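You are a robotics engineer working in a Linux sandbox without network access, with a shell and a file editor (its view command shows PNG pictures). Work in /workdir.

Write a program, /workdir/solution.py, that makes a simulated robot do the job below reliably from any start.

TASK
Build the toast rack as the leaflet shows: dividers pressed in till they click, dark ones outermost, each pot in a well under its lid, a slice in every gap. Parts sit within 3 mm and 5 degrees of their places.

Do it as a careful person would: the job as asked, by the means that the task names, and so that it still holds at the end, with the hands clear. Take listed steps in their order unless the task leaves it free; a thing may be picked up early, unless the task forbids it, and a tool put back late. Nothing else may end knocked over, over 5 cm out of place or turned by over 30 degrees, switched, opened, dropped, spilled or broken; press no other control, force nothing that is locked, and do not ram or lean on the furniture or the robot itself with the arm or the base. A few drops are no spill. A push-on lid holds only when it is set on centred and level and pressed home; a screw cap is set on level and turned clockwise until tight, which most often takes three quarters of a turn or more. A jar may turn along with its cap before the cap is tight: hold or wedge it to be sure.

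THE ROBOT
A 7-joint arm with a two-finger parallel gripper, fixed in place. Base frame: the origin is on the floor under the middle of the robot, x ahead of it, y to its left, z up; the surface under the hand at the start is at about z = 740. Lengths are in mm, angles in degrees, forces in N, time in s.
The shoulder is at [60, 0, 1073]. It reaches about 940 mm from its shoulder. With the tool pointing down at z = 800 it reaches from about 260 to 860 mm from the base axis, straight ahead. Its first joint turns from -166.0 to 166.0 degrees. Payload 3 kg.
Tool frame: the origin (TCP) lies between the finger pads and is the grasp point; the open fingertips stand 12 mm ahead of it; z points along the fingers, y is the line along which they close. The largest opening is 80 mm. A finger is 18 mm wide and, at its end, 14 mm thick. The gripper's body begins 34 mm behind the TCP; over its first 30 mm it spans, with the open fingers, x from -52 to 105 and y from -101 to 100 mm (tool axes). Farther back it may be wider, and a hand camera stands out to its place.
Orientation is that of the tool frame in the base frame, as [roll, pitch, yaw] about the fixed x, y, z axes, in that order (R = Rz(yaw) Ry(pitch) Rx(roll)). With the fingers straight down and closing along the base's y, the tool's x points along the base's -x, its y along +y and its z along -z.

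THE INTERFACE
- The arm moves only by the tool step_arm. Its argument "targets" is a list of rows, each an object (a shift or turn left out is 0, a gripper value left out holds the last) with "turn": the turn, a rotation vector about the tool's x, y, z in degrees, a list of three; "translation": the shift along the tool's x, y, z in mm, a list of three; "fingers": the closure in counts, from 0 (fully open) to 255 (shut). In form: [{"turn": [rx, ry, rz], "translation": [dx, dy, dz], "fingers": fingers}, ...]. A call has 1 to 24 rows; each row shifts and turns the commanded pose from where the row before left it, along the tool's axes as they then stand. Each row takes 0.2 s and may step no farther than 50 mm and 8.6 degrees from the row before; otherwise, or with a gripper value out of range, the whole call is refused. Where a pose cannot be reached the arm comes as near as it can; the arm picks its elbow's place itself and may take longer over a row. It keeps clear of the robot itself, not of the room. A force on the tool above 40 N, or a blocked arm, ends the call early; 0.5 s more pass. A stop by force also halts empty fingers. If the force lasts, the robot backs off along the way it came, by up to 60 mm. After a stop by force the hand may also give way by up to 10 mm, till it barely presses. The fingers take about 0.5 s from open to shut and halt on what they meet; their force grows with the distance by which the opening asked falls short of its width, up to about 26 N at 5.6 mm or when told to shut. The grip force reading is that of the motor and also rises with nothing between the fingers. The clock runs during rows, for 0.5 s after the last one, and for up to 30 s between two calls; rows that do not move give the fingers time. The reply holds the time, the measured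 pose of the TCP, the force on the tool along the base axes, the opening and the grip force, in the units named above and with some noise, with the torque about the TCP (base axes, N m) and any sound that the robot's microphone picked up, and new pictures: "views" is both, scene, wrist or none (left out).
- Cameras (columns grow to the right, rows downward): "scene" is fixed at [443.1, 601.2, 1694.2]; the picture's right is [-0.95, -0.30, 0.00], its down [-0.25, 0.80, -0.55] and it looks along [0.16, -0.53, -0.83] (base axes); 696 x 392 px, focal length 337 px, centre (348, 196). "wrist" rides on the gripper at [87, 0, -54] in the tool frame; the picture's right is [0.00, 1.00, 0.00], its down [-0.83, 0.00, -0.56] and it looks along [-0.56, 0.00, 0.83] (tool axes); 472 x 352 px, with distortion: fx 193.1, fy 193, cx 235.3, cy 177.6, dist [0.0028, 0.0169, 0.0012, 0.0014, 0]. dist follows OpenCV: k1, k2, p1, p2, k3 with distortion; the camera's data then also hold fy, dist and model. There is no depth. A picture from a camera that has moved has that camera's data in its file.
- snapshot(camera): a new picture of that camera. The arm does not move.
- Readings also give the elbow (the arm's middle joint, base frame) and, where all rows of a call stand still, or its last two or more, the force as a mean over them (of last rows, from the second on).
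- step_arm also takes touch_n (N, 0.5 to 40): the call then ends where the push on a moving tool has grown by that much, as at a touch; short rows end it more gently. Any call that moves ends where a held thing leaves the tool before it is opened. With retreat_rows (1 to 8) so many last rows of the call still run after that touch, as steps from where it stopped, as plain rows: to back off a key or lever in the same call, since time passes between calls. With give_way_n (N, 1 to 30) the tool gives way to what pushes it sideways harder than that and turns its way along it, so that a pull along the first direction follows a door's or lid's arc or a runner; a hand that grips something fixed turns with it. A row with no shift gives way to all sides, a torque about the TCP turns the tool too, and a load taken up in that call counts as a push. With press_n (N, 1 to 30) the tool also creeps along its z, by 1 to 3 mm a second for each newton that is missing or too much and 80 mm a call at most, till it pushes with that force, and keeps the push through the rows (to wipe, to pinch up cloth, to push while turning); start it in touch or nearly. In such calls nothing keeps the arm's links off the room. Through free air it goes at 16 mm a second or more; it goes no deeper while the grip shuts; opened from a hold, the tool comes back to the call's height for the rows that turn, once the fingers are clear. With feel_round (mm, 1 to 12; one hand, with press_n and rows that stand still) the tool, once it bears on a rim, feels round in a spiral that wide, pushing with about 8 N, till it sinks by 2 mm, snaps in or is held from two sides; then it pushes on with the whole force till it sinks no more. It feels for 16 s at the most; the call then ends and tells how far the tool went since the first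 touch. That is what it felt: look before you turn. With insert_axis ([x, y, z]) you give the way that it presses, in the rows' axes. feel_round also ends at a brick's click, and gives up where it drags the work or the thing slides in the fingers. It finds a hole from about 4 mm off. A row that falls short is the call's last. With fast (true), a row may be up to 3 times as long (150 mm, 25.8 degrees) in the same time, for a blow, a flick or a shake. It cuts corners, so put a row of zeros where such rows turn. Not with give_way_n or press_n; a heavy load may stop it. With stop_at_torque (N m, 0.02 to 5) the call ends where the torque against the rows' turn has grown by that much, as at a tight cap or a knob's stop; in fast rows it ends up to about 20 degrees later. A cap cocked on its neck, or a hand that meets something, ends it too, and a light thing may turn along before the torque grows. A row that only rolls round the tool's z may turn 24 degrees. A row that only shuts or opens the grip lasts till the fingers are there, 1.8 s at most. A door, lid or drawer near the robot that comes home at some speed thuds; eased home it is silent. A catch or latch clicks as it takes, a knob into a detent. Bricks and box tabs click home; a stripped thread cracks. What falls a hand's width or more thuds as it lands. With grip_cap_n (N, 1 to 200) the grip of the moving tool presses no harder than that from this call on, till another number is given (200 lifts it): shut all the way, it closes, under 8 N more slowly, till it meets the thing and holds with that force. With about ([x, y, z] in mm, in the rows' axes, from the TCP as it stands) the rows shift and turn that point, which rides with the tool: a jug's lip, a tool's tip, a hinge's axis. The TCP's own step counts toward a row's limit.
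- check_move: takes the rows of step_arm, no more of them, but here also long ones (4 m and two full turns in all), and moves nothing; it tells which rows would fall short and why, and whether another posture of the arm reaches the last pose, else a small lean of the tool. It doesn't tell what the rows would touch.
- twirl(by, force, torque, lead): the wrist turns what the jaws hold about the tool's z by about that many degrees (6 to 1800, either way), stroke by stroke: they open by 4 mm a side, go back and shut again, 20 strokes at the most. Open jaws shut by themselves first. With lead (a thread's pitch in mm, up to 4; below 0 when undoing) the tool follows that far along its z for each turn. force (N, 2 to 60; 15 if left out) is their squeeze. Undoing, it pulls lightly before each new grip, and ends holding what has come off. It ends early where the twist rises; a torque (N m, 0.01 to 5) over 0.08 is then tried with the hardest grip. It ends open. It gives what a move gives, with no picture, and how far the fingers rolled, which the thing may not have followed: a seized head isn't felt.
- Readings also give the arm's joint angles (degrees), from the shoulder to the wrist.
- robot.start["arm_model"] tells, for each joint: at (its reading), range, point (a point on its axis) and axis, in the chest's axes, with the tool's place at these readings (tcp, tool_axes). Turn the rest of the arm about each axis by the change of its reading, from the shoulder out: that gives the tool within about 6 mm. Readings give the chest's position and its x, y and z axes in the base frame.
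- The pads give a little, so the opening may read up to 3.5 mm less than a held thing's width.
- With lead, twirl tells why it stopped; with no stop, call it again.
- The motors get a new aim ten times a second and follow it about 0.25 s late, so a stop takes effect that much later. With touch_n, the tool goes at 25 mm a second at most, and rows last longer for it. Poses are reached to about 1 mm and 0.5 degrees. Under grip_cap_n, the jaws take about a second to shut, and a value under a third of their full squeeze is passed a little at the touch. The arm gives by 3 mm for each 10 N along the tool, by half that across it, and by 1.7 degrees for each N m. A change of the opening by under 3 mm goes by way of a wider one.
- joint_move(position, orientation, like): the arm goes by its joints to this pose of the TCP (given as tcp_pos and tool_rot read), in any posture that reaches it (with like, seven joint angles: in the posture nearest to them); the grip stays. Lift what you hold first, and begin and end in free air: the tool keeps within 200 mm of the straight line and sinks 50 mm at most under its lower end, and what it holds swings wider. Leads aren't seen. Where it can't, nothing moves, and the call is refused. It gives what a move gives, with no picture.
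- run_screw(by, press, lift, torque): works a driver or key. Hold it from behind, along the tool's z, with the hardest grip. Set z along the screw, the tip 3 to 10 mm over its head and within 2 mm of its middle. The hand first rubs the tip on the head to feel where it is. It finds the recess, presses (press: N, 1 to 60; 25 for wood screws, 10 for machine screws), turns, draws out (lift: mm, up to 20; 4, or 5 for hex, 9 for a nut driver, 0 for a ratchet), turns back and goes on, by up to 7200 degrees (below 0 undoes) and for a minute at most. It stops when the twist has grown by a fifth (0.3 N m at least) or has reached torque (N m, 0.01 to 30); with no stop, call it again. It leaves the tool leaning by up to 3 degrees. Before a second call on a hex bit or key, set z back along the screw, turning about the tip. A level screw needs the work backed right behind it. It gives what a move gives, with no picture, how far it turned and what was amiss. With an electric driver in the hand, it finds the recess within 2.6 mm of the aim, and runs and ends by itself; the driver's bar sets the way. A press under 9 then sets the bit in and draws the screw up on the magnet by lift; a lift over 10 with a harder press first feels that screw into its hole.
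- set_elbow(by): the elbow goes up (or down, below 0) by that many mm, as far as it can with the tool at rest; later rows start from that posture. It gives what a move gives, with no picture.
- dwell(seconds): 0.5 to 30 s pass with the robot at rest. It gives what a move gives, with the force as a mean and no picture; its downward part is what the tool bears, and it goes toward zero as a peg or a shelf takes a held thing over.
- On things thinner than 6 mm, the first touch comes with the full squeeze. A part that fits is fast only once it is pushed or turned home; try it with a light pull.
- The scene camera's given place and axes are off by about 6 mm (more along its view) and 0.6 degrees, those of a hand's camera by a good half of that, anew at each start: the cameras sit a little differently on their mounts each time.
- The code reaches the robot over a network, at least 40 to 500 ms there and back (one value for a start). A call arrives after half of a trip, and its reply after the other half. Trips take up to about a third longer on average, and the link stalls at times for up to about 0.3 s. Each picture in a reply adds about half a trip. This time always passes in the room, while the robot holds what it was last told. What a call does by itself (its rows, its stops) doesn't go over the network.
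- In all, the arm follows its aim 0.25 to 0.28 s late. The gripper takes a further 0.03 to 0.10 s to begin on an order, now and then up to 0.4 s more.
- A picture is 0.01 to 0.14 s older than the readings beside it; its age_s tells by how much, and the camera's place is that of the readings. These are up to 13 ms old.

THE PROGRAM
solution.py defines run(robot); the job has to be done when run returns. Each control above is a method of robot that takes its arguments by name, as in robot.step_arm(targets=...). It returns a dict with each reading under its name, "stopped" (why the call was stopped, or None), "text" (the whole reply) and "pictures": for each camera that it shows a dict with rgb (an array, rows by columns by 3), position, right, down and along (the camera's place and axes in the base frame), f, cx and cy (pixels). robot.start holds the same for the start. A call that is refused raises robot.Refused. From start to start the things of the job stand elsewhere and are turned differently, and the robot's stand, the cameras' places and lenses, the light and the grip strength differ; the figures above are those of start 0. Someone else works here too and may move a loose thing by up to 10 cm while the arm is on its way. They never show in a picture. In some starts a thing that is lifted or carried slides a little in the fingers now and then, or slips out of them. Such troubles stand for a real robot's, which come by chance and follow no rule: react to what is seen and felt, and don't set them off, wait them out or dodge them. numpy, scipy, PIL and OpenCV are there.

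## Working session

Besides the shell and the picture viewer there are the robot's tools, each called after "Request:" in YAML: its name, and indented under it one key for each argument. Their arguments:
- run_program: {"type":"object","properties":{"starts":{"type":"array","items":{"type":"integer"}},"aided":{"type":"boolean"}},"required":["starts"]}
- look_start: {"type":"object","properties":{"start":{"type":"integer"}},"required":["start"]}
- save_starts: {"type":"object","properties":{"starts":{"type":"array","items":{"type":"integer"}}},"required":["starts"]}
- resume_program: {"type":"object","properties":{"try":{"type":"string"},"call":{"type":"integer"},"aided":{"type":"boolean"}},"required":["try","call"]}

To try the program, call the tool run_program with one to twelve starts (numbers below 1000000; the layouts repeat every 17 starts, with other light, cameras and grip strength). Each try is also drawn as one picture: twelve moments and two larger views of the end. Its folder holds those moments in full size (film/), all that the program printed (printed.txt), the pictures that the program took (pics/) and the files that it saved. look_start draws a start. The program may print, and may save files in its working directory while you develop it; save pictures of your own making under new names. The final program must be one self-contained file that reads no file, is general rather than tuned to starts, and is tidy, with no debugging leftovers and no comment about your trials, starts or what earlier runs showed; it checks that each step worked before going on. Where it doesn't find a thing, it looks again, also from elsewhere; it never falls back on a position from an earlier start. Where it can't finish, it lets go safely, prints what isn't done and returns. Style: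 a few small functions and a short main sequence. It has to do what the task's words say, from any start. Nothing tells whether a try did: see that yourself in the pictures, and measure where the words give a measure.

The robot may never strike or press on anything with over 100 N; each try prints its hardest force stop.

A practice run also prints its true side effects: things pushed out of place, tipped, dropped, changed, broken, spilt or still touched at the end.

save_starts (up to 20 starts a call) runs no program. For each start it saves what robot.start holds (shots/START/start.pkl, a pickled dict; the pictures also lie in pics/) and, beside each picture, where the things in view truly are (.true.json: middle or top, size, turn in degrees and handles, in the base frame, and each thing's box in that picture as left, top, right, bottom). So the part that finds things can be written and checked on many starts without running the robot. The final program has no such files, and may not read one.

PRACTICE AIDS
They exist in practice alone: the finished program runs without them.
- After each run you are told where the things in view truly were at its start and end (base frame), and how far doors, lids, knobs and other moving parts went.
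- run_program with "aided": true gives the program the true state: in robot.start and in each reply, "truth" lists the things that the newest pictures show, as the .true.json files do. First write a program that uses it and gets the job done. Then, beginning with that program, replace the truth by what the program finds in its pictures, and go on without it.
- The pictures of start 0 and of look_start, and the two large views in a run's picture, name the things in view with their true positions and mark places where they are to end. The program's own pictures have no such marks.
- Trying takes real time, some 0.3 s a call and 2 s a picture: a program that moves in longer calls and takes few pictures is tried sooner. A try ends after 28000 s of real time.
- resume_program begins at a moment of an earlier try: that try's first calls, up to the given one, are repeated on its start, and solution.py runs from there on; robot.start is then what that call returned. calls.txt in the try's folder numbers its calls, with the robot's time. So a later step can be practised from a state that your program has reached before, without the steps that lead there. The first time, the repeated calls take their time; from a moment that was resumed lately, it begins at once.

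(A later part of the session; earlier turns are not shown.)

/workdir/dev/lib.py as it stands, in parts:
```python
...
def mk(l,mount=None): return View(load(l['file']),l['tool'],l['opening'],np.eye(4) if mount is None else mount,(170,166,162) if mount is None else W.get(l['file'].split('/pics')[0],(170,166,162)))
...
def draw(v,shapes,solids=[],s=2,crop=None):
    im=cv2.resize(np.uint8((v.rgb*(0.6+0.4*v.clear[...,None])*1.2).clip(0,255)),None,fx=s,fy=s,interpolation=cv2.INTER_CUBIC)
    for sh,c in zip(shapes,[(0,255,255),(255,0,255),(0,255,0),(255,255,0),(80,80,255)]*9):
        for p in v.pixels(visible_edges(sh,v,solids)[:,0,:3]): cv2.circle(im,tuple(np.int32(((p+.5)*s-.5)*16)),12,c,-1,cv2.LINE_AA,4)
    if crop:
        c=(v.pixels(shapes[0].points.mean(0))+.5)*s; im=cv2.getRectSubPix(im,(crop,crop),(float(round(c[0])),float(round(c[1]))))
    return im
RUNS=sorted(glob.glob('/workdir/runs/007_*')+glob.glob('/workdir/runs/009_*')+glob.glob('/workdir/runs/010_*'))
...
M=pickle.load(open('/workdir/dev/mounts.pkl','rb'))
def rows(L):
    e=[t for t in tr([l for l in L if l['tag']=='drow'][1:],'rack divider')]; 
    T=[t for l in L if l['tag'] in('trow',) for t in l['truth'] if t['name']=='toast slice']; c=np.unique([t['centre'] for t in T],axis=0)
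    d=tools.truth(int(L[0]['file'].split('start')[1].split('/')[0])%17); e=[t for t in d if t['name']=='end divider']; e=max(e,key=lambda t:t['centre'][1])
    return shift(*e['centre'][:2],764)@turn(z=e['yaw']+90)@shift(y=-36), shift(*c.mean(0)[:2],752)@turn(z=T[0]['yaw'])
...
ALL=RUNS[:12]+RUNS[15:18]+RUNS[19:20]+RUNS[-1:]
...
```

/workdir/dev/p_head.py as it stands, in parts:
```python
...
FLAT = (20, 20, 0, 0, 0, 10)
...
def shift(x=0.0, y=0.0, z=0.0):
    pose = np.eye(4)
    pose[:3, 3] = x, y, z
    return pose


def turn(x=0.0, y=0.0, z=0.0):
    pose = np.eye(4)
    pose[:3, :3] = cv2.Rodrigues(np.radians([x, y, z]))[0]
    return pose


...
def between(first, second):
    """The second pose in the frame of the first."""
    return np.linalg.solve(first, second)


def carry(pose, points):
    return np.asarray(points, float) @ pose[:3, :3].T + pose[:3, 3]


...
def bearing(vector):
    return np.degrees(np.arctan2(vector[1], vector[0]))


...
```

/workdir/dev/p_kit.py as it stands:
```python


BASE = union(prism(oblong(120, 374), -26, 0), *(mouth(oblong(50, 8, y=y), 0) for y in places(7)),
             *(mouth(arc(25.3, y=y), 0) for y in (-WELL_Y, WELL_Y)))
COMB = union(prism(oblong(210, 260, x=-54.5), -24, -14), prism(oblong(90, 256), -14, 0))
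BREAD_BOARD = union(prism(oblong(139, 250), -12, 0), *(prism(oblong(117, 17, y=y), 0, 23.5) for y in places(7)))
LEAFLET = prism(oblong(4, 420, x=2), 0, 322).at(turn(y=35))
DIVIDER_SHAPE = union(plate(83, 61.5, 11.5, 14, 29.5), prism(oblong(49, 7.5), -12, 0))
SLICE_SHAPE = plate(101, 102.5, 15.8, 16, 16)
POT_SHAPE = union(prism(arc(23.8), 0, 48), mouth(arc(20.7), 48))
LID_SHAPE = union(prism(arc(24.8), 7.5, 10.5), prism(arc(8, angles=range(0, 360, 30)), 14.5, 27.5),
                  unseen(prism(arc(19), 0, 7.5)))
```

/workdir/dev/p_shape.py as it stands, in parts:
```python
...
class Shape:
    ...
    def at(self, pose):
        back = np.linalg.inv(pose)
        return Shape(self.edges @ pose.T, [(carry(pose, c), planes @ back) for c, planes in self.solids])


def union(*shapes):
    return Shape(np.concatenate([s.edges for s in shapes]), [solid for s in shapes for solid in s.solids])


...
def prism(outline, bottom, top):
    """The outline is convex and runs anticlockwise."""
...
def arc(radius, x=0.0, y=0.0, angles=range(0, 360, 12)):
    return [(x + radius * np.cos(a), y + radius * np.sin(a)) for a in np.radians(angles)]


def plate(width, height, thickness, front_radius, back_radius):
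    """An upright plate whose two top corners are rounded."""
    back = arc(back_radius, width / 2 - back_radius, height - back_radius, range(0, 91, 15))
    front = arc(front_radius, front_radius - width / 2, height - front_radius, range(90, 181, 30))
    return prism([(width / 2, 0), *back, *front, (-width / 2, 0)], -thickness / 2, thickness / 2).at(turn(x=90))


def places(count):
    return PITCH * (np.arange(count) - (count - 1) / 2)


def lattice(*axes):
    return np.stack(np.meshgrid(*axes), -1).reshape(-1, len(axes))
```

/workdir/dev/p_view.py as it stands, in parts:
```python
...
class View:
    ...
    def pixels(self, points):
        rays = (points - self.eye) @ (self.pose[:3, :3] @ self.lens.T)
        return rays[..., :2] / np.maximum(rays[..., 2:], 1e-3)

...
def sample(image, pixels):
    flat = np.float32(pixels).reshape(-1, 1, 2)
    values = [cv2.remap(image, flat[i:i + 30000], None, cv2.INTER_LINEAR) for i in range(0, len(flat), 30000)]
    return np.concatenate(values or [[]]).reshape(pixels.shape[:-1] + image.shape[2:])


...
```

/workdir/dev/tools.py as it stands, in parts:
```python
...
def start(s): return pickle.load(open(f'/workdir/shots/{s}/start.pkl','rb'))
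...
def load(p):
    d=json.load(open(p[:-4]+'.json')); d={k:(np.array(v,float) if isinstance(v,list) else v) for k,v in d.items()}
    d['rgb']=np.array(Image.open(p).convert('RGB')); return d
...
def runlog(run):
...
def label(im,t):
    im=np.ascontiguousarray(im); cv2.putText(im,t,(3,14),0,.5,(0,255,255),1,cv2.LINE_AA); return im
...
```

```bash
cd /workdir/dev; cat p_arm.py x_aided.py
```

```text
# ---------------------------------------------------------------- the arm

class Arm:
    """Moves the tool through absolute poses and keeps the last readings."""

    def __init__(self, robot):
        self.robot, self.state = robot, robot.start
        self.shoulder = np.add(robot.start["chest position"], robot.start["arm_model"]["point"][0])
        self.aim = self.pose
        self.sounds = []

    @property
    def pose(self):
        pose = shift(*self.state["tcp_pos"])
        pose[:3, :3] = Rotation.from_euler("xyz", self.state["tool_rot"], degrees=True).as_matrix()
        return pose

    @property
    def opening(self):
        return self.state["gripper_width"]

    @property
    def force(self):
        return np.array(self.state.get("mean force", self.state["wrist_force"]))

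    def posture(self, pose):
        """With the elbow up: the wrist's distance from the shoulder, its bend and the hand's twist."""
        flange = carry(np.linalg.inv(pose), self.shoulder) + [0, 0, WRIST_BEHIND_TCP]
        out, along = np.hypot(*flange[:2]) - WRIST_OFFSET, -flange[2]
        span = np.hypot(out, along)
        corner = np.arccos(np.clip((FOREARM ** 2 + span ** 2 - UPPER_ARM ** 2) / (2 * FOREARM * span), -1, 1))
        bend = np.degrees(np.arctan2(out, along) - corner) - FOREARM_KINK
        return span, bend, wrap(bearing(flange), -135)

    def twist(self, pose):
        return self.posture(pose)[2]

    def reaches(self, pose):
        span, bend, twist = self.posture(pose)
        return 200 < span < 708 and bend > -24 and -100 < twist < 190

    def raise_elbow(self):
        if abs(self.state["joint angles"][2]) > 25:
            self.state = self.robot.set_elbow(by=150)

    def send(self, rows, **options):
        """Runs the rows; tells whether they all ran in full."""
        self.state = self.robot.step_arm(targets=rows, **options)
        text = self.state["text"]
        self.sounds += [line for line in text.splitlines() if line.startswith("heard")]
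        done = not self.state["stopped"] and "out of reach" not in text
        if not done or "give_way_n" in options or "press_n" in options:
            self.aim = self.pose
        return done

    def follow(self, poses, rest=0, **options):
        rows = []
        for pose in poses:
            step = between(self.aim, pose)
            rows.append({"translation": step[:3, 3].tolist(), "turn": turn_of(step).tolist()})
            self.aim = pose
        rows += [{}] * rest
        return all(self.send(rows[i:i + 24], **options) for i in range(0, len(rows), 24))

    def path(self, start, goal, step):
        """Poses along the straight way, bent round the robot, turning the way the wrist can."""
        a, b = start[:3, 3] - self.shoulder, goal[:3, 3] - self.shoulder
        spin = self.twist(goal) - self.twist(start) + wrap(bearing(b) - bearing(a))
        tilt = turn_of(between(start, turn(z=-spin) @ goal))
        count = int(max(np.linalg.norm(b - a) / step, (abs(spin) + np.linalg.norm(tilt)) / 8)) + 1
        nearest = min(np.hypot(*a[:2]), np.hypot(*b[:2]), 330)
        poses = []
        for t in np.arange(1, count + 1) / count:
            point = a + t * (b - a)
            point[:2] *= max(1, nearest / np.hypot(*point[:2]))
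            poses.append(moved_to(turn(z=t * spin) @ start @ turn(*(t * tilt)), self.shoulder + point))
        longest = np.linalg.norm(np.diff([p[:3, 3] for p in [start] + poses], axis=0), axis=1).max()
        return poses if longest < 49 else self.path(start, goal, step * 0.7)

    def move(self, goal, step=45.0, **options):
        return self.follow(self.path(self.aim, goal, step), **options)

    def travel(self, goal, height, rest=0):
        """Up to the height, across, and down to the goal."""
        self.raise_elbow()
        raised = [shift(z=max(0, height - p[2, 3])) @ p for p in (self.aim, goal)]
        corners = [self.aim, *raised, goal]
        poses = [p for a, b in zip(corners, corners[1:]) if not np.allclose(a, b) for p in self.path(a, b, 45)]
        if not self.follow(poses, rest):
            raise Trouble("the way was not free: " + (self.state["stopped"] or "out of reach"))

    def settle(self, goal, tolerance=0.7, point=(0, 0, 0)):
        """Corrects the aim until a point that rides with the tool is over its goal."""
        for _ in range(6):
            error = carry(goal, point) - carry(self.pose, point)
            tilt = turn_of(between(self.pose, goal))
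            if np.hypot(*error[:2]) < tolerance and abs(error[2]) < 1.2 and np.abs(tilt).max() < 0.7:
                break
            drift = between(self.aim, self.pose)
            share = 0.5 if np.linalg.norm(drift[:3, 3]) < 4 else 1.0
            self.aim = self.aim @ shift(*(share * drift[:3, 3])) @ turn(*(share * turn_of(drift)))
            self.move(goal, 10)

    def lower(self, depth, force, step=1.5):
        """Goes straight down; tells whether it touched something."""
        return not self.move(shift(z=-depth) @ self.aim, step, touch_n=force)

    def relax(self):
        self.send([{}] * 5, give_way_n=1)

    def set_fingers(self, opening, **options):
        self.send([{"fingers": round(255 * (1 - opening / 80))}, {}, {}], **options)


@dataclass
class Kind:
    name: str
    size: tuple
    grip_z: float
    grip_width: float
    opening: float
    squeeze: float
    round: bool

DIVIDER = Kind("divider", (84, 12, 62), 50, 12, 22, 200, False)
SLICE = Kind("slice", (105, 16, 105), 95, 16, 23, 20, False)
POT = Kind("pot", (48, 48, 48), 44, 48, 68, 25, True)
LID = Kind("lid", (50, 50, 28), 27, 15, 36, 25, True)

@dataclass(eq=False)
class Part:
    kind: Kind
    pose: np.ndarray
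    colour: str = ""
    unlisted: bool = False

def box_points(xs, ys, zs):
    return np.stack(np.meshgrid(xs, ys, zs), -1).reshape(-1, 3)

def hand_points(opening):
    finger = np.vstack([box_points([-9, 9], opening / 2 + np.array([0, thick]), [z]) for z, thick in ((12, 14), (-6, 15), (-20, 22), (-34, 26))])
    body = box_points(np.linspace(-52, 52, 6), np.linspace(-101, 101, 11), [-34, -64])
    camera = box_points([70, 88, 106], [-32, -11, 11, 32], [-34, -64])
    return np.vstack([finger, finger * [1, -1, 1], body, camera])

def clearance(points, boxes):
    least = points[:, 2].min() - TABLE_Z
    for pose, size in boxes:
        local = carry(np.linalg.inv(pose), points) - [0, 0, size[2] / 2]
        out = np.abs(local) - np.divide(size, 2)
        least = min(least, (np.linalg.norm(np.maximum(out, 0), axis=1) + np.minimum(out.max(1), 0)).min())
    return least

import pickle, json
class Job:
    def __init__(s, robot):
        s.arm = Arm(robot); s.log = []
        T = robot.start['truth']
        b = [t for t in T if t['name'] == 'marble base'][0]
        s.base = shift(*b['centre'][:2], 766) @ turn(z=b['yaw'] + 90)
        e = [t for t in T if t['name'] == 'end divider'][0]
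        s.drow = shift(*e['centre'][:2], 764) @ turn(z=e['yaw'] + 90) @ shift(y=-36)
        s.parts = [Part(DIVIDER, s.drow @ shift(y=36 * k), 'dark' if abs(k) == 1 else 'light', k in (-3, -1)) for k in range(-3, 4)]
        for t in T:
            if t['name'] == 'toast slice': s.parts.append(Part(SLICE, shift(*t['centre'][:2], 752) @ turn(z=t['yaw'])))
            if 'pot' in t['name']:
                k = LID if 'lid' in t['name'] else POT
                s.parts.append(Part(k, s.roundpose(t, k), t['name'].split()[0]))
    def roundpose(s, t, k):
        R = np.eye(4)
        if t['tilt'] > 2:
            l = carry(np.linalg.inv(s.drow), t['centre']) - [-55, 0, 0]
            d = np.array([np.sign(l[0]), 0, 0]) if abs(l[0]) - 105 > abs(l[1]) - 132 else np.array([0, np.sign(l[1]), 0])
            R = turn(*(np.cross([0, 0, 1], s.drow[:3, :3] @ d) * t['tilt']))
        return shift(*t['centre']) @ R @ shift(z=-k.size[2] / 2)
    def snap(s, tag, cam='wrist', **kw):
        o = s.arm.robot.snapshot(camera=cam)
        s.truth = o['truth']
        s.log.append(dict(tag=tag, cam=cam, tool=s.arm.pose, truth=o['truth'], opening=s.arm.opening, clock=s.arm.state['clock'], position=o['pictures'][cam]['position'], **kw))
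    def near(s, part, pos):
        name = {'divider': 'end divider' if part.colour == 'dark' else 'rack divider', 'slice': 'toast slice', 'pot': part.colour + ' pot', 'lid': part.colour + ' pot lid'}[part.kind.name]
        c = [t for t in s.truth if t['name'] == name]
        return min(c, key=lambda t: np.linalg.norm(t['centre'] - pos)) if c else None
    def mid(s, part, pose):
        return carry(pose, [0, 0, 25 if part.kind is DIVIDER else part.kind.size[2] / 2])
    def check(s, part, pose, tag, lim=1.6):
        c = s.mid(part, pose); t = s.near(part, c)
        if t is None or part.unlisted and np.linalg.norm(t['centre'] - c) > 25: return None
        d = pose[:3, :3].T @ (t['centre'] - c)
        if np.abs(d).max() > lim or t['tilt'] not in (0, 1, 89, 90, 91): print('   !', tag, s.arm.state['clock'], d.round(1), t['centre'], t['yaw'], t['tilt'], s.arm.opening)
        return t
    def rebase(s):
        for b in s.truth:
            if b['name'] == 'marble base':
                n = shift(*b['centre'][:2], 766) @ turn(z=b['yaw'] + 90)
                if not np.allclose(n, s.base):
                    print('   ! base moved', b)
                    s.base = n
    def boxes(s, skip):
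        return [(s.base @ shift(z=-26), BASE_SIZE), (s.drow @ shift(z=-24), (100, 264, 24))] + [(p.pose, p.kind.size) for p in s.parts if p is not skip]
    def relief(s, skip, margin):
        H = np.full((1200, 1200), TABLE_Z + 10, np.float32)
        items = [carry(p, box_points([-z[0] / 2, z[0] / 2], [-z[1] / 2, z[1] / 2], [0, z[2]])) for p, z in s.boxes(skip) + [(s.trow @ shift(z=-12), (130, 260, 36))]]
        for c in sorted(items, key=lambda c: c[:, 2].max()):
            cv2.fillConvexPoly(H, cv2.convexHull(np.round(c[:, :2] / 2 + 600).astype(np.int32)), float(c[:, 2].max()))
        H = cv2.dilate(H, cv2.getStructuringElement(cv2.MORPH_ELLIPSE, (margin + 1, margin + 1)))
        return lambda p: H[(p[..., 1] / 2 + 600.5).astype(int), (p[..., 0] / 2 + 600.5).astype(int)]
    def route(s, part, held, goal):
        arm, k = s.arm, part.kind
        H = s.relief(part, 10)
        pts = np.vstack([hand_points(k.grip_width), carry(held, box_points(np.linspace(-.5, .5, 6) * k.size[0], np.linspace(-.5, .5, 3) * k.size[1], [-12 if k is DIVIDER else 0]))])
        start = arm.aim; best = None
        side = unit(np.cross(goal[:3, 3] - start[:3, 3], [0, 0, 1]))
        for out in ((0,) if k.round else (0, -1, 1)):
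            for into in (0, -1, 1):
                a = shift(*(out * (k.size[0] + 25) * part.pose[:3, 0])) @ start
                b = shift(*(into * (k.size[0] / 2 + 75) * s.base[:3, 0])) @ goal
                for bow in (0, -70, 70, -140, 140):
                    mid = arm.path(a, b, 25 - abs(bow) / 20)
                    mid = [shift(*(side * bow * np.sin(np.pi * (i + 1) / len(mid)))) @ p for i, p in enumerate(mid)]
                    P = np.array([start] + arm.path(start, a, 25) + mid + arm.path(b, goal, 25))
                    W = np.einsum('nij,pj->npi', P[:, :3, :3], pts) + P[:, None, :3, 3]
                    P[:, 2, 3] = ndimage.maximum_filter1d(P[:, 2, 3] + (H(W) + 18 - W[..., 2]).max(1), 3)
                    if not all(arm.reaches(p) for p in P[::2]): continue
                    fall = (P @ held)[:, 2, 3] - TABLE_Z
                    cost = (1 + (fall / 40) ** 2).sum()
                    if best is None or cost < best[0]: best = cost, P, (out, into, bow, round(fall.max()))
        print('   route', best[2], len(best[1]))
        P = [start, *best[1]]
        return [p for a, b in zip(P, P[1:]) for p in arm.path(a, b, 32)]
    def plan(s, part, goal):
        k, arm = part.kind, s.arm
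        pts, boxes = hand_points(k.opening), s.boxes(part)
        def best(pose, lean):
            c = []
            for h in (range(0, 360, 10) if k.round else (0, 180)):
                g = pose @ shift(z=k.grip_z) @ hand_down(h, lean)
                if arm.reaches(g) and arm.reaches(shift(z=(990 if k is SLICE else 940) - g[2, 3]) @ g):
                    cl = clearance(carry(g, pts), boxes)
                    c.append((abs(arm.twist(g)) / 30 + 2 * max(0, 10 - cl) + 20 * max(0, 2 - cl), h, g, cl))
            return min(c, key=lambda x: x[0]) if c else (1e9, 0, None, 0)
        o = [(abs(l) * .5, best(part.pose, l), best(goal, l), l) for l in (0, -5, 5, -10, 10, -15, 15, -20, 20, -25, 25)]
        o = min(o, key=lambda x: x[0] + x[1][0] + x[2][0])
        print(k.name, part.colour, arm.state['clock'], 'lean', o[3], 'twist', round(arm.twist(o[1][2])), round(arm.twist(o[2][2])), 'clear', round(o[1][3]), round(o[2][3]))
        return o[1][2], o[2][2]
    def look(s, target, dist, heading, lean, tag):
        for l in range(lean, -41, -5):
            R = hand_down(heading, l)
            g = moved_to(R, target - R[:3, :3] @ (CAMERA_IN_TOOL + dist * SIGHT_IN_TOOL))
            if s.arm.reaches(g) and s.arm.reaches(shift(z=max(0, 900 - g[2, 3])) @ g) and clearance(carry(g, hand_points(80)), s.boxes(None)) > 15: break
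        else:
            print('no look', tag); return
        s.arm.travel(g, 900, rest=1); s.snap(tag)
    def transfer(s, part, goal_in_base, n):
        k, arm = part.kind, s.arm
        H = 990 if k is SLICE else 940
        name = f'{k.name}{part.colour}{n}'
        if k.round:
            arm.set_fingers(80)
            az = bearing(part.pose[:3, 3] - arm.shoulder)
            for dh in (-45, 45): s.look(s.mid(part, part.pose), 220, az + dh, 5, name + ':look')
            t = s.check(part, part.pose, 'look')
            if t: part.pose = s.roundpose(t, k)
        for i in range(3):
            pick, place = s.plan(part, s.base @ goal_in_base)
            arm.set_fingers(k.opening)
            up = part.pose[:3, 2]
            arm.travel(shift(*(up * (k.size[2] - k.grip_z + 12 + 18))) @ pick, 900, rest=1); s.snap(name + ':hover')
            t = s.check(part, part.pose, 'hover')
            if not k.round or t is None or np.linalg.norm(t['centre'] - s.mid(part, part.pose)) < 3: break
            part.pose = s.roundpose(t, k)
        arm.settle(arm.aim, 1.2)
        if not arm.move(pick, 5, touch_n=4):
            print('   ! touched on the way down', between(pick, arm.pose)[:3, 3].round(1)); return
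        arm.settle(pick, 1.0)
        arm.set_fingers(0, grip_cap_n=k.squeeze); w0 = arm.opening
        held = between(arm.pose, part.pose); nominal = between(pick, part.pose)
        held = moved_to(nominal, held[:3, 3] * [1, 0, 1])
        s.snap(name + ':gripped', held=held)
        arm.sounds = []
        goal = place @ nominal
        seat = goal @ np.linalg.inv(held)
        depth = {'divider': 12, 'slice': 62, 'pot': 14, 'lid': 7}[k.name]
        w1 = arm.opening
        try:
            ok = arm.follow(s.route(part, held, seat), rest=1)
        except Trouble as e: ok = False
        if not ok: print('   !! stop', arm.state['stopped'], (arm.pose[:3, 3] - pick[:3, 3]).round(), arm.opening); arm.send([{}] * 3)
        s.snap(name + ':held', held=held)
        t = s.check(part, arm.pose @ held, 'held'); old = s.base; s.rebase(); goal = s.base @ between(old, goal)
        if arm.opening < k.grip_width - 5:
            print('   !! LOST', w0, w1, arm.opening, arm.sounds)
            drop = arm.pose @ held; c = drop[:3, 3] * [1, 1, 0] + [0, 0, 765]
            arm.move(shift(z=920 - arm.aim[2, 3]) @ arm.aim); arm.set_fingers(80)
            for dh, l in ((-70, 10), (0, 25), (70, 10)): s.look(c, 260, bearing(c - arm.shoulder) + dh, l, name + ':lost'); s.log[-1]['drop'] = drop
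            t = s.near(part, c); print('    ! now', c.round(), t and (t['centre'], t['yaw'], t['tilt']))
            if t and (k.round and t['tilt'] < 30 or np.linalg.norm(t['centre'] - s.mid(part, part.pose)) < 4): s.transfer(part, goal_in_base, n)
            else: part.pose = shift(*c[:2], 700)
            return
        if t is not None and 1.6 < np.abs(t['centre'] - s.mid(part, arm.pose @ held)).max() < 25:
            held = between(arm.pose, shift(*(t['centre'] - s.mid(part, arm.pose @ held))) @ arm.pose @ held); held[1, 3] = 0
        seat = goal @ np.linalg.inv(held)
        for dx, dy in ((0, 0), (2, 0), (-2, 0), (0, 2), (0, -2), (4, 0), (-4, 0)):
            over = goal @ shift(dx, dy, depth + 3) @ np.linalg.inv(held)
            arm.move(over, 10); arm.settle(over, 0.6, held[:3, 3])
            arm.move(shift(z=-7.5) @ arm.aim, 1.5, rest=3, touch_n=12)
            if arm.force[2] < 5.5 and not arm.state['stopped']: break
            print('   rim', dx, dy, between(goal, arm.pose @ held)[:3, 3].round(1), arm.force, arm.state['wrist_torque'])
            arm.move(shift(z=7) @ arm.aim)
        if k is DIVIDER:
            arm.relax(); e1 = between(goal, arm.pose @ held)[:3, 3].round(1)
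            arm.move(shift(z=seat[2, 3] - 3.5 - arm.aim[2, 3]) @ arm.aim, 2, rest=3)
            print('   in', e1, between(goal, arm.pose @ held)[:3, 3].round(1), arm.force, arm.sounds, end=' ')
            arm.move(arm.pose); arm.relax(); print(arm.force)
        else:
            if k is SLICE: arm.lower(depth - 10, 4, 5)
            arm.lower(arm.aim[2, 3] - seat[2, 3] + 4, 2.5, 1)
            print('   in', between(goal, arm.pose @ held)[:3, 3].round(1), arm.force, arm.sounds)
        arm.set_fingers(k.opening)
        arm.move(shift(z=45) @ arm.aim, 15, rest=1); s.snap(name + ':placed')
        part.pose = goal
        s.check(part, goal, 'placed'); s.rebase()
        if any('snap' not in x for x in arm.sounds): print('   ! sounds', arm.sounds)

def run(robot):
    robot = Traced(robot); j = Job(robot); arm = j.arm
    try:
        az0 = bearing(j.base[:3, 3] - arm.shoulder)
        for az in (-60, -30, 0, 30, 60):
            h = az0 + 5 + az
            arm.travel(shift(*arm.shoulder[:2], 1090) @ turn(z=h) @ shift(570) @ hand_down(0, 14), 1000, rest=1); j.snap('survey')
        j.snap('survey', 'scene')
        toast = [p for p in j.parts if p.kind is SLICE]
        trow = moved_to(toast[0].pose, np.mean([p.pose[:3, 3] for p in toast], 0))
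        j.trow = trow
        for row, z, tag in ((j.drow, 62, 'drow'), (trow, 105, 'trow')):
            for y in (-70, 0, 70): j.look(carry(row, [0, y, z]), 200, bearing(row[:3, 0]), 15, tag)
        for dh, lean, d in ((-80, 10, 230), (0, -15, 250), (0, 30, 200), (90, 10, 230), (175, 0, 230)):
            j.look(j.base[:3, 3], d, az0 + dh, lean, 'calib')
        j.rebase()
        light = [p for p in j.parts if p.colour == 'light']; dark = [p for p in j.parts if p.colour == 'dark']
        for n, (p, k) in enumerate(zip(light + dark, (-2, -1, 0, 1, 2, -3, 3))): j.transfer(p, shift(y=36 * k), n)
        for kind, z in ((POT, -14), (LID, 27)):
            for c, sg in (('jam', 1), ('honey', -1)):
                j.transfer([p for p in j.parts if p.kind is kind and p.colour == c][0], shift(0, 151 * sg, z), 0)
        for n, p in enumerate(toast): j.transfer(p, shift(y=36 * (n - 2.5)), n)
        arm.set_fingers(80)
        h = bearing(j.base[:3, 0]); h += 180 * (abs(wrap(h - az0)) > 90)
        for y in (-90, 0, 90): j.look(carry(j.base, [0, y, 105]), 200, h, 15, 'final')
    finally:
        pickle.dump(j.log, open('log.pkl', 'wb'))
```

```bash
cd /workdir/dev; cat x_trace.py x_quiet.py lib.py par.sh; cat t3.py; cat t4.py; cat t5.py
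```

```text
STD={'clock','tcp_pos','tool_rot','wrist_force','wrist_torque','gripper_width','grasp_force','joint angles','elbow','chest position','chest axes','mean force',"joints allow a turn about the tool's z of"}
class Traced:
    def __init__(s, robot):
        s.r = robot; s.start = robot.start; s.Refused = robot.Refused; s.f = open('trace.txt', 'w'); s.n = 0
    def __getattr__(s, name):
        def call(**kw):
            o = getattr(s.r, name)(**kw); s.n += 1
            t = kw.pop('targets', [])
            if 'tcp_pos' in o:
                print(s.n, o['clock'], len(t), [r['fingers'] for r in t if 'fingers' in r] or '', kw or '', o['tcp_pos'], o['tool_rot'], 'F', o.get('mean force', o['wrist_force']), 'T', o['wrist_torque'], 'w', o['gripper_width'], o['grasp_force'], [l[:70] for l in o['text'].split('\n') if l.split(':')[0] not in STD] or '', 'J', o['joint angles'], file=s.f, flush=True)
            else: print(s.n, name, kw, file=s.f, flush=True)
            return o
        return call

_run = run
def run(robot):
    import sys, traceback
    sys.stdout = open('out.txt', 'w')
    try: _run(robot)
    except Exception: print(traceback.format_exc())
    sys.stdout.flush(); sys.stdout = sys.__stdout__
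import tools, pickle, glob, time, os
from tools import runlog, load, montage, label
for f in ('p_head','p_shape','p_kit','p_view','p_search'):
    if os.path.exists(f'/workdir/dev/{f}.py'): exec(compile(open(f'/workdir/dev/{f}.py').read(),f+'.py','exec'))
W=pickle.load(open('/workdir/dev/whites.pkl','rb')) if os.path.exists('/workdir/dev/whites.pkl') else {}
def mk(l,mount=None): return View(load(l['file']),l['tool'],l['opening'],np.eye(4) if mount is None else mount,(170,166,162) if mount is None else W.get(l['file'].split('/pics')[0],(170,166,162)))
def tr(L,name):
    for l in L:
        c=[t for t in l['truth'] if t['name']==name]
        if c: return c
def draw(v,shapes,solids=[],s=2,crop=None):
    im=cv2.resize(np.uint8((v.rgb*(0.6+0.4*v.clear[...,None])*1.2).clip(0,255)),None,fx=s,fy=s,interpolation=cv2.INTER_CUBIC)
    for sh,c in zip(shapes,[(0,255,255),(255,0,255),(0,255,0),(255,255,0),(80,80,255)]*9):
        for p in v.pixels(visible_edges(sh,v,solids)[:,0,:3]): cv2.circle(im,tuple(np.int32(((p+.5)*s-.5)*16)),12,c,-1,cv2.LINE_AA,4)
    if crop:
        c=(v.pixels(shapes[0].points.mean(0))+.5)*s; im=cv2.getRectSubPix(im,(crop,crop),(float(round(c[0])),float(round(c[1]))))
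    return im
RUNS=sorted(glob.glob('/workdir/runs/007_*')+glob.glob('/workdir/runs/009_*')+glob.glob('/workdir/runs/010_*'))
def ortho(v,P,u,w,rng,s=4,gain=1.3):
    a,b=np.meshgrid(np.arange(rng[0],rng[1],1/s),np.arange(rng[3],rng[2],-1/s))
    im=np.uint8((sample(v.rgb,v.pixels(P[:3,3]+a[...,None]*P[:3,u]+b[...,None]*P[:3,w]))*gain).clip(0,255))
    for x in range(-400,400,10):
        for y in range(-400,400,10): cv2.circle(im,(int((x-rng[0])*s),int((rng[3]-y)*s)),2 if x%50==0 and y%50==0 else 1,(0,255,255) if x and y else (255,0,255),-1)
    return im
M=pickle.load(open('/workdir/dev/mounts.pkl','rb'))
def rows(L):
    e=[t for t in tr([l for l in L if l['tag']=='drow'][1:],'rack divider')]; 
    T=[t for l in L if l['tag'] in('trow',) for t in l['truth'] if t['name']=='toast slice']; c=np.unique([t['centre'] for t in T],axis=0)
    d=tools.truth(int(L[0]['file'].split('start')[1].split('/')[0])%17); e=[t for t in d if t['name']=='end divider']; e=max(e,key=lambda t:t['centre'][1])
    return shift(*e['centre'][:2],764)@turn(z=e['yaw']+90)@shift(y=-36), shift(*c.mean(0)[:2],752)@turn(z=T[0]['yaw'])
cv2.setNumThreads(1)
DR=union(COMB,*[DIVIDER_SHAPE.at(shift(y=y)) for y in places(7)]); TR=union(BREAD_BOARD,*[SLICE_SHAPE.at(shift(y=y)) for y in places(6)])
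ALL=RUNS[:12]+RUNS[15:18]+RUNS[19:20]+RUNS[-1:]
def tilt(P): return np.degrees(np.arccos(np.clip(P[2,2],-1,1)))
export OMP_NUM_THREADS=1 OPENBLAS_NUM_THREADS=1; rm -f /tmp/i0 /tmp/i1; python3 $1 0 > /tmp/o0 2>&1 & python3 $1 1 > /tmp/o1 2>&1; wait; cat /tmp/o0 /tmp/o1
[ -f /tmp/i0 ] && python3 -c "
from tools import *
montage(pickle.load(open('/tmp/i0','rb'))+pickle.load(open('/tmp/i1','rb')),'../pics/b.png',${2:-6},${3:-.8})"; true
from lib import *
import sys
def loose(sh,col,V,solids,att,near=None,n=6000):
    mid=shift(*-sh.middle)
    A=np.array([j@a@mid for a in att for j in list(jitter([0,0,0,14,14,0],20))+[np.eye(4)]*20])
    g=spun(likely_spots(col,V,762,50,n,lambda c:inside(table,c)>0),A)
    g[:,2,3]-=headroom(g,sh.skin,relief(solids,-3))
    lo,hi,sk=relief(solids,-3),relief(solids,3),sh.skin
    def doubt(P): return 0.015*(np.maximum(-headroom(P,sk,lo),headroom(P,sk,lambda p:np.minimum(hi(p),766)))-2).clip(0,25)
    return search(sh,col,g,V,solids,FREE,doubt)
for r in ALL[int(sys.argv[1])::2]:
    L=runlog(r); Q,m=M[r]; d,t=rows(L); S=[l for l in L if l['tag']=='survey' and l['cam']=='wrist']; V=[mk(l,m) for l in S]
    sc=mk(L[5]); sc.white=brightest_white([sc]); aim=sc.eye+sc.pose[:3,2]*(740-sc.eye[2])/sc.pose[2,2]
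    solids=BASE.at(Q).solids+DR.at(d).solids+TR.at(t).solids
    table=table_outline(V); print(len(table),[round(min(-e[2]/(e[:2]@u)-(e[:2]@Q[:2,3])/(e[:2]@u) for e in table if e[:2]@u>.1)) for u in (d[:2,0],-d[:2,0],d[:2,1],-d[:2,1])],end=' ')
    g=shift(60,0,740)@turn(z=bearing(aim-[60,0,0]))@shift(820)@jitter([100,200,0,0,0,12],15000)
    s,P=search(LEAFLET,'white',g,V+[sc]*3,solids,FLAT); out=r[18:].ljust(8)+'%.2f '%s+str(between(d,P)[:2,3].round())
    solids+=LEAFLET.at(P).solids
    T={x['name']:x for l in S for x in l['truth']}
    for c in('jam','honey'):
        so=list(solids)
        for sh,n in((POT_SHAPE,' pot'),(LID_SHAPE,' pot lid')):
            t0=time.time(); s,P=loose(sh,c,V,so,[np.eye(4)]); so+=sh.at(P).solids
            out+=' | %.2f %4.0f%4.0f%4.0f %2.0f/%2d'%(s,*(carry(P,sh.middle)-T[c+n]['centre']),tilt(P),T[c+n]['tilt'])
    print(out,round(time.time()-t0,1))
from lib import *
import sys
def loose(sh,col,V,solids,att,near,n,size):
    mid=shift(*-sh.middle); lo,hi,sk=relief(solids,-3),relief(solids,3),sh.skin
    A=np.array([j@a@mid for a in att for j in list(jitter([0,0,0,18,18,0],60))+[np.eye(4)]*40])
    g=spun(likely_spots(col,V,762,size,n,lambda c:np.exp(-(np.linalg.norm(c[...,:2]-near[:2],axis=-1)/140)**4)),A)
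    g[:,2,3]-=headroom(g,sk,lo)
    def doubt(P): return 0.015*(np.maximum(-headroom(P,sk,lo),headroom(P,sk,lambda p:np.minimum(hi(p),766)))-2).clip(0,25)
    return search(sh,col,g,V,solids,FREE,doubt)
ims=[]; k=0
for r in RUNS:
    L=runlog(r); Q,m=M[r]; lost=[i for i,l in enumerate(L) if 'lost' in l['tag'] and 'lost' not in L[i-1]['tag']]
    for i in lost:
        k+=1
        if k%2!=int(sys.argv[1]): continue
        d,t=rows(L); S=[l for l in L[i:i+3] if 'lost' in l['tag']]; V=[mk(l,m) for l in S]; tags=[l['tag'] for l in L[:i]]; tag=L[i]['tag']
        solids=BASE.at(Q).solids+COMB.at(d).solids+TR.at(t).solids
        for n,(a,b) in enumerate(zip((-3,-2,0,2,3,-1,1),(-2,-1,0,1,2,-3,3))):
            nm='divider'+('light' if n<5 else 'dark')+str(n)
            if nm+':placed' in tags: solids+=DIVIDER_SHAPE.at(Q@shift(y=36*b)).solids
            elif nm+':gripped' not in tags: solids+=DIVIDER_SHAPE.at(d@shift(y=36*a)).solids
        col=[c for c in('light','dark','jam','honey') if c in tag][0]
        sh,att,n,size,name=(DIVIDER_SHAPE,[turn(x=90),turn(x=-90)]*4+[np.eye(4)],30000,80,'end divider' if col=='dark' else 'rack divider') if 'div' in tag else (POT_SHAPE,[np.eye(4),turn(y=90),turn(y=180)],6000,50,col+' pot') if 'pot' in tag else (LID_SHAPE,[np.eye(4),turn(y=140),turn(y=180)],6000,50,col+' pot lid')
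        t0=time.time(); s,P=loose(sh,col,V,solids,att,L[i-1]['tool'][:3,3],n,size); c=carry(P,sh.middle)
        T=[x for l in S for x in l['truth'] if x['name']==name]; T=min(T,key=lambda x:np.linalg.norm(x['centre']-c)) if T else None
        print(r[14:],tag,'%.2f'%s,c.round(),round(tilt(P)),T and((c-T['centre']).round(),T['tilt']),'from drop',round(np.linalg.norm(c[:2]-L[i-1]['tool'][:2,3])),round(time.time()-t0))
        v=max(V,key=lambda v:len(visible_edges(sh.at(P),v,solids))); ims.append(label(draw(v,[sh.at(P)],solids,3,380),r[14:]+' %.2f'%s))
pickle.dump(ims,open('/tmp/i'+sys.argv[1],'wb'))
from lib import *
import sys
np.set_printoptions(suppress=True,linewidth=200)
if sys.argv[1]=='0':
  R={}
  for r in RUNS:
    L=runlog(r); Q,m=M[r]
    for l in L:
        if l['tag'][:3] in('pot','lid') and ('placed' in l['tag'] or l['tag'][:3]=='pot' and 'look' in l['tag']):
            c='jam' if 'jam' in l['tag'] else 'honey'; T=tr([l],c+' pot')
            if T and T[0]['tilt']<3 and (l['tag'][0]=='p' or tr([l],c+' pot lid') and tr([l],c+' pot lid')[0]['centre'][2]==807):
                v=mk(l,m); P=shift(*T[0]['centre'])@shift(z=-24); P=fit(POT_SHAPE if l['tag'][0]=='p' else LID_SHAPE.at(shift(z=41)),P,[v],[],(3,3,0,0,0,0),(3,2)); R.setdefault(l['tag'],[]).append(hollowness(P,[v]))
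  for k,x in R.items(): print(k,len(x),np.percentile(x,[0,10,50,90,100]).round(2))
else:
  C=[]
  for r in RUNS[:1]+RUNS[3:5]+RUNS[6:7]+RUNS[10:13]+RUNS[15:20]:
    L=runlog(r); Q,m=M[r]; d,t=rows(L)
    g=lambda tag:[l for l in L if l['tag']==tag]
    l=g('slice3:placed')[0]; T=min([x for x in l['truth'] if x['name']=='toast slice'],key=lambda x:np.linalg.norm(x['centre']-l['tool'][:3,3])); h=g('slice3:held')[0]
    C.append((t,[mk(l,m) for l in g('trow')],mk(g('slice3:hover')[0],m),mk(h,m),h['tool']@h['held'],mk(l,m),shift(*T['centre'][:2],766)@turn(z=bearing(-l['tool'][:3,0]))))
  for w,h,rad in((101,102.5,16),(103,103,16),(104,104,16),(104,104,20),(104,104,12),(102,104,12),(102,103,10)):
    S=plate(w,h,15.8,rad,rad)
    for cut in(-1,30):
      S=Shape(S.edges[S.points[:,2]>cut],S.solids); T=union(BREAD_BOARD,*[S.at(shift(y=y)) for y in places(6)]); o=[]
      for t,V,v1,v2,H,v3,G in C:
        P=t@shift(y=-18); e=between(H,fit(S.at(shift(z=-95)),H@shift(z=95),[v2],[],(1,.3,5,.3,2,.3),(6,4,3,2,2))@shift(z=-95))
        o.append([between(t,fit(T,t,V,[],FLAT,(3,2,2)))[0,3],between(P,fit(S,P,[v1],BREAD_BOARD.at(t).solids,(4,4,0,0,0,2),(4,3,2,2)))[0,3],e[0,3],e[2,3],between(G,fit(S,G,[v3],[],(4,4,0,0,0,2),(4,3,2,2)))[0,3]])
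      print(w,h,rad,cut,np.mean(o,0).round(1),np.std(o,0).round(1))
  pickle.dump([draw(c[2],[SLICE_SHAPE.at(c[0]@shift(y=-18))],s=4,crop=800)[:,300:500] for c in C[:4]]+[draw(c[3],[SLICE_SHAPE.at(c[4])],s=3,crop=800)[:,300:500] for c in C[:4]],open('/tmp/i0','wb')); pickle.dump([],open('/tmp/i1','wb'))
```

```bash
cd /workdir/dev; cat > t5.py <<'E'
from lib import *
import sys
np.set_printoptions(suppress=True,linewidth=200)
C=[]
for r in RUNS[:1]+RUNS[3:5]+RUNS[6:7]+RUNS[10:13]+RUNS[15:20]:
    L=runlog(r); Q,m=M[r]; d,t=rows(L)
    g=lambda tag:[l for l in L if l['tag']==tag]
    l=g('slice3:placed')[0]; T=min([x for x in l['truth'] if x['name']=='toast slice'],key=lambda x:np.linalg.norm(x['centre']-l['tool'][:3,3])); h=g('slice3:held')[0]
    C.append((t,[mk(l,m) for l in g('trow')],mk(g('slice3:hover')[0],m),mk(h,m),h['tool']@h['held'],mk(l,m),shift(*T['centre'][:2],766)@turn(z=bearing(-l['tool'][:3,0]))))
def sl(f,w,h,rad,th):
    return prism([(f/2,0),*arc(rad,w/2-rad,h-rad,range(0,91,15)),*arc(rad,rad-w/2,h-rad,range(90,181,15)),(-f/2,0)],-th/2,th/2).at(turn(x=90))
V=[(98,105,104.5,14,15),(98,104,104,16,15),(98,103,103,16,15),(99,102,103,12,15),(97,105,105,20,15),(98,105,104.5,10,15),(98,102,102.5,14,15),(96,104,104,14,15)]
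for a in V[int(sys.argv[1])::2]:
      S=sl(*a); T=union(BREAD_BOARD,*[S.at(shift(y=y)) for y in places(6)]); o=[]
      for t,V_,v1,v2,H,v3,G in C:
        P=t@shift(y=-18); e=between(H,fit(S.at(shift(z=-95)),H@shift(z=95),[v2],[],(1,.3,5,.3,2,.3),(6,4,3,2,2))@shift(z=-95))
        o.append([between(t,fit(T,t,V_,[],FLAT,(3,2,2)))[0,3],between(P,fit(S,P,[v1],BREAD_BOARD.at(t).solids,(4,4,0,0,0,2),(4,3,2,2)))[0,3],e[0,3],e[2,3],between(G,fit(S,G,[v3],[],(4,4,0,0,0,2),(4,3,2,2)))[0,3]])
      print(a,np.mean(o,0).round(1),np.std(o,0).round(1))
S=sl(98,104,104,16,15)
pickle.dump([draw(c[2],[S.at(c[0]@shift(y=-18))],s=4,crop=800)[:,300:500] for c in C[:3]]+[draw(c[3],[S.at(c[4])],s=3,crop=800)[:,300:500] for c in C[:3]] if sys.argv[1]=='0' else [],open('/tmp/i'+sys.argv[1],'wb'))
E
bash par.sh t5.py 6 1
```

```text
(98, 105, 104.5, 14, 15) [ 0.3  0.8  1.2 -0.9 -0.1] [0.6 1.3 1.6 1.4 0.8]
(98, 103, 103, 16, 15) [ 0.2 -0.2  0.6 -0.2  0.1] [0.6 1.2 1.2 1.4 1.2]
(97, 105, 105, 20, 15) [0.3 0.  0.4 0.3 0.3] [0.6 1.2 1.5 1.5 1.3]
(98, 102, 102.5, 14, 15) [ 0.2 -0.4  0.5 -0.5 -0. ] [0.6 1.3 1.  1.1 1.1]
(98, 104, 104, 16, 15) [0.3 0.2 1.2 0.3 0.3] [0.6 1.3 1.7 1.3 1.2]
(99, 102, 103, 12, 15) [ 0.1 -0.1  1.4  0.1  0.2] [0.6 1.2 1.6 1.4 1. ]
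(98, 105, 104.5, 10, 15) [ 0.3  0.4  1.2 -1.6 -0.1] [0.6 1.3 1.5 1.7 1.2]
(96, 104, 104, 14, 15) [ 0.1 -0.   0.8 -0.3  0.1] [0.6 1.2 1.8 1.9 1.1]
```

View /workdir/start0/pics/000_scene.png

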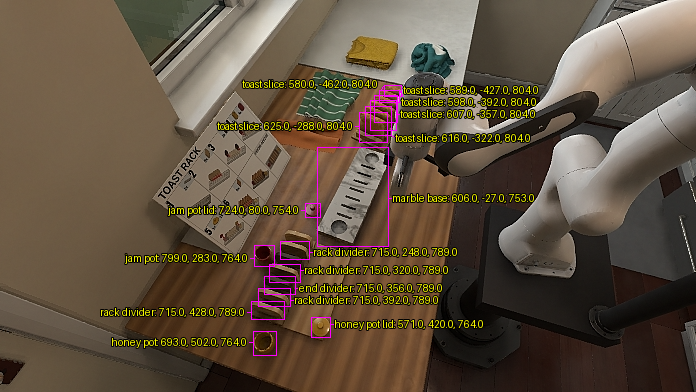

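```bash
cd /workdir/dev; python3 - <<'E'
import re
s=open('p_shape.py').read()
old=s[s.index('def plate('):s.index('def places')]
new='''def plate(foot, width, height, thickness, front_radius, back_radius):
    """An upright plate whose two top corners are rounded."""
    back = arc(back_radius, width / 2 - back_radius, height - back_radius, range(0, 91, 15))
    front = arc(front_radius, front_radius - width / 2, height - front_radius, range(90, 181, 30))
    return prism([(foot / 2, 0), *back, *front, (-foot / 2, 0)], -thickness / 2, thickness / 2).at(turn(x=90))


'''
open('p_shape.py','w').write(s.replace(old,new))
s=open('p_kit.py').read()
s=s.replace('plate(83, 61.5','plate(83, 83, 61.5').replace('plate(101, 102.5, 15.8, 16, 16)','plate(98, 102.5, 102.5, 15, 15, 15)')
open('p_kit.py','w').write(s)
E
cat > t6.py <<'E'
from lib import *
import sys
ims=[]
for r in ALL[int(sys.argv[1])::2]:
    L=runlog(r); Q,m=M[r]; V=[mk(l,m) for l in L if l['tag']=='survey' and l['cam']=='wrist']
    cells=lattice(np.arange(-700,700,4.),np.arange(1150,150,-4.),[740]).reshape(250,350,3)[...,[1,0,2]]*[1,-1,1]
    cells=carry(shift(60)@turn(z=bearing(Q[:3,3]-[60,0,0])),cells)
    w=[sample(v.clear,v.pixels(cells))/np.linalg.norm(cells-v.eye,axis=-1)**8 for v in V]
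    im=sum(sample(v.rgb,v.pixels(cells))*x[...,None] for v,x in zip(V,w))/(sum(w)[...,None]+1e-40)
    im=np.ascontiguousarray(np.uint8((im*1.2).clip(0,255)))
    for rr in(400,600,800): cv2.circle(im,(175,287),rr//4,(0,255,255),1)
    ims.append(label(im,r[18:]))
pickle.dump(ims,open('/tmp/i'+sys.argv[1],'wb'))
if sys.argv[1]=='0': print(pickle.load(open('/workdir/shots/0/start.pkl','rb'))['arm_model'])
E
bash par.sh t6.py 5 1
```

```text
{'at': [8.23, -20.17, 0.62, 148.77, 0.27, 51.41, 8.65], 'range': [[-164.0, 164.0], [-99.0, 99.0], [-164.0, 164.0], [6.0, 174.0], [-164.0, 164.0], [-33.0, 179.0], [-209.0, 119.0]], 'point': [[60.0, 0.0, 0.0], [60.0, 0.0, 0.0], [-47.8, -15.6, 296.6], [28.7, -3.6, 325.1], [376.2, 49.6, 149.9], [376.2, 49.6, 149.9], [463.2, 62.8, 42.9]], 'axis': [[0.0, 0.0, 1.0], [-0.1432, 0.9897, 0.0], [-0.3412, -0.0494, 0.9387], [-0.1533, 0.9882, -0.0037], [0.7726, 0.1175, -0.6239], [-0.1503, 0.9886, 0.0], [-0.0002, 0.0, -1.0]], 'slides': [False, False, False, False, False, False, False], 'tcp': [463.2, 62.8, -57.1], 'tool_axes': [[-1.0, 0.0, 0.0002], [0.0, 1.0, 0.0], [-0.0002, 0.0, -1.0]]}
```

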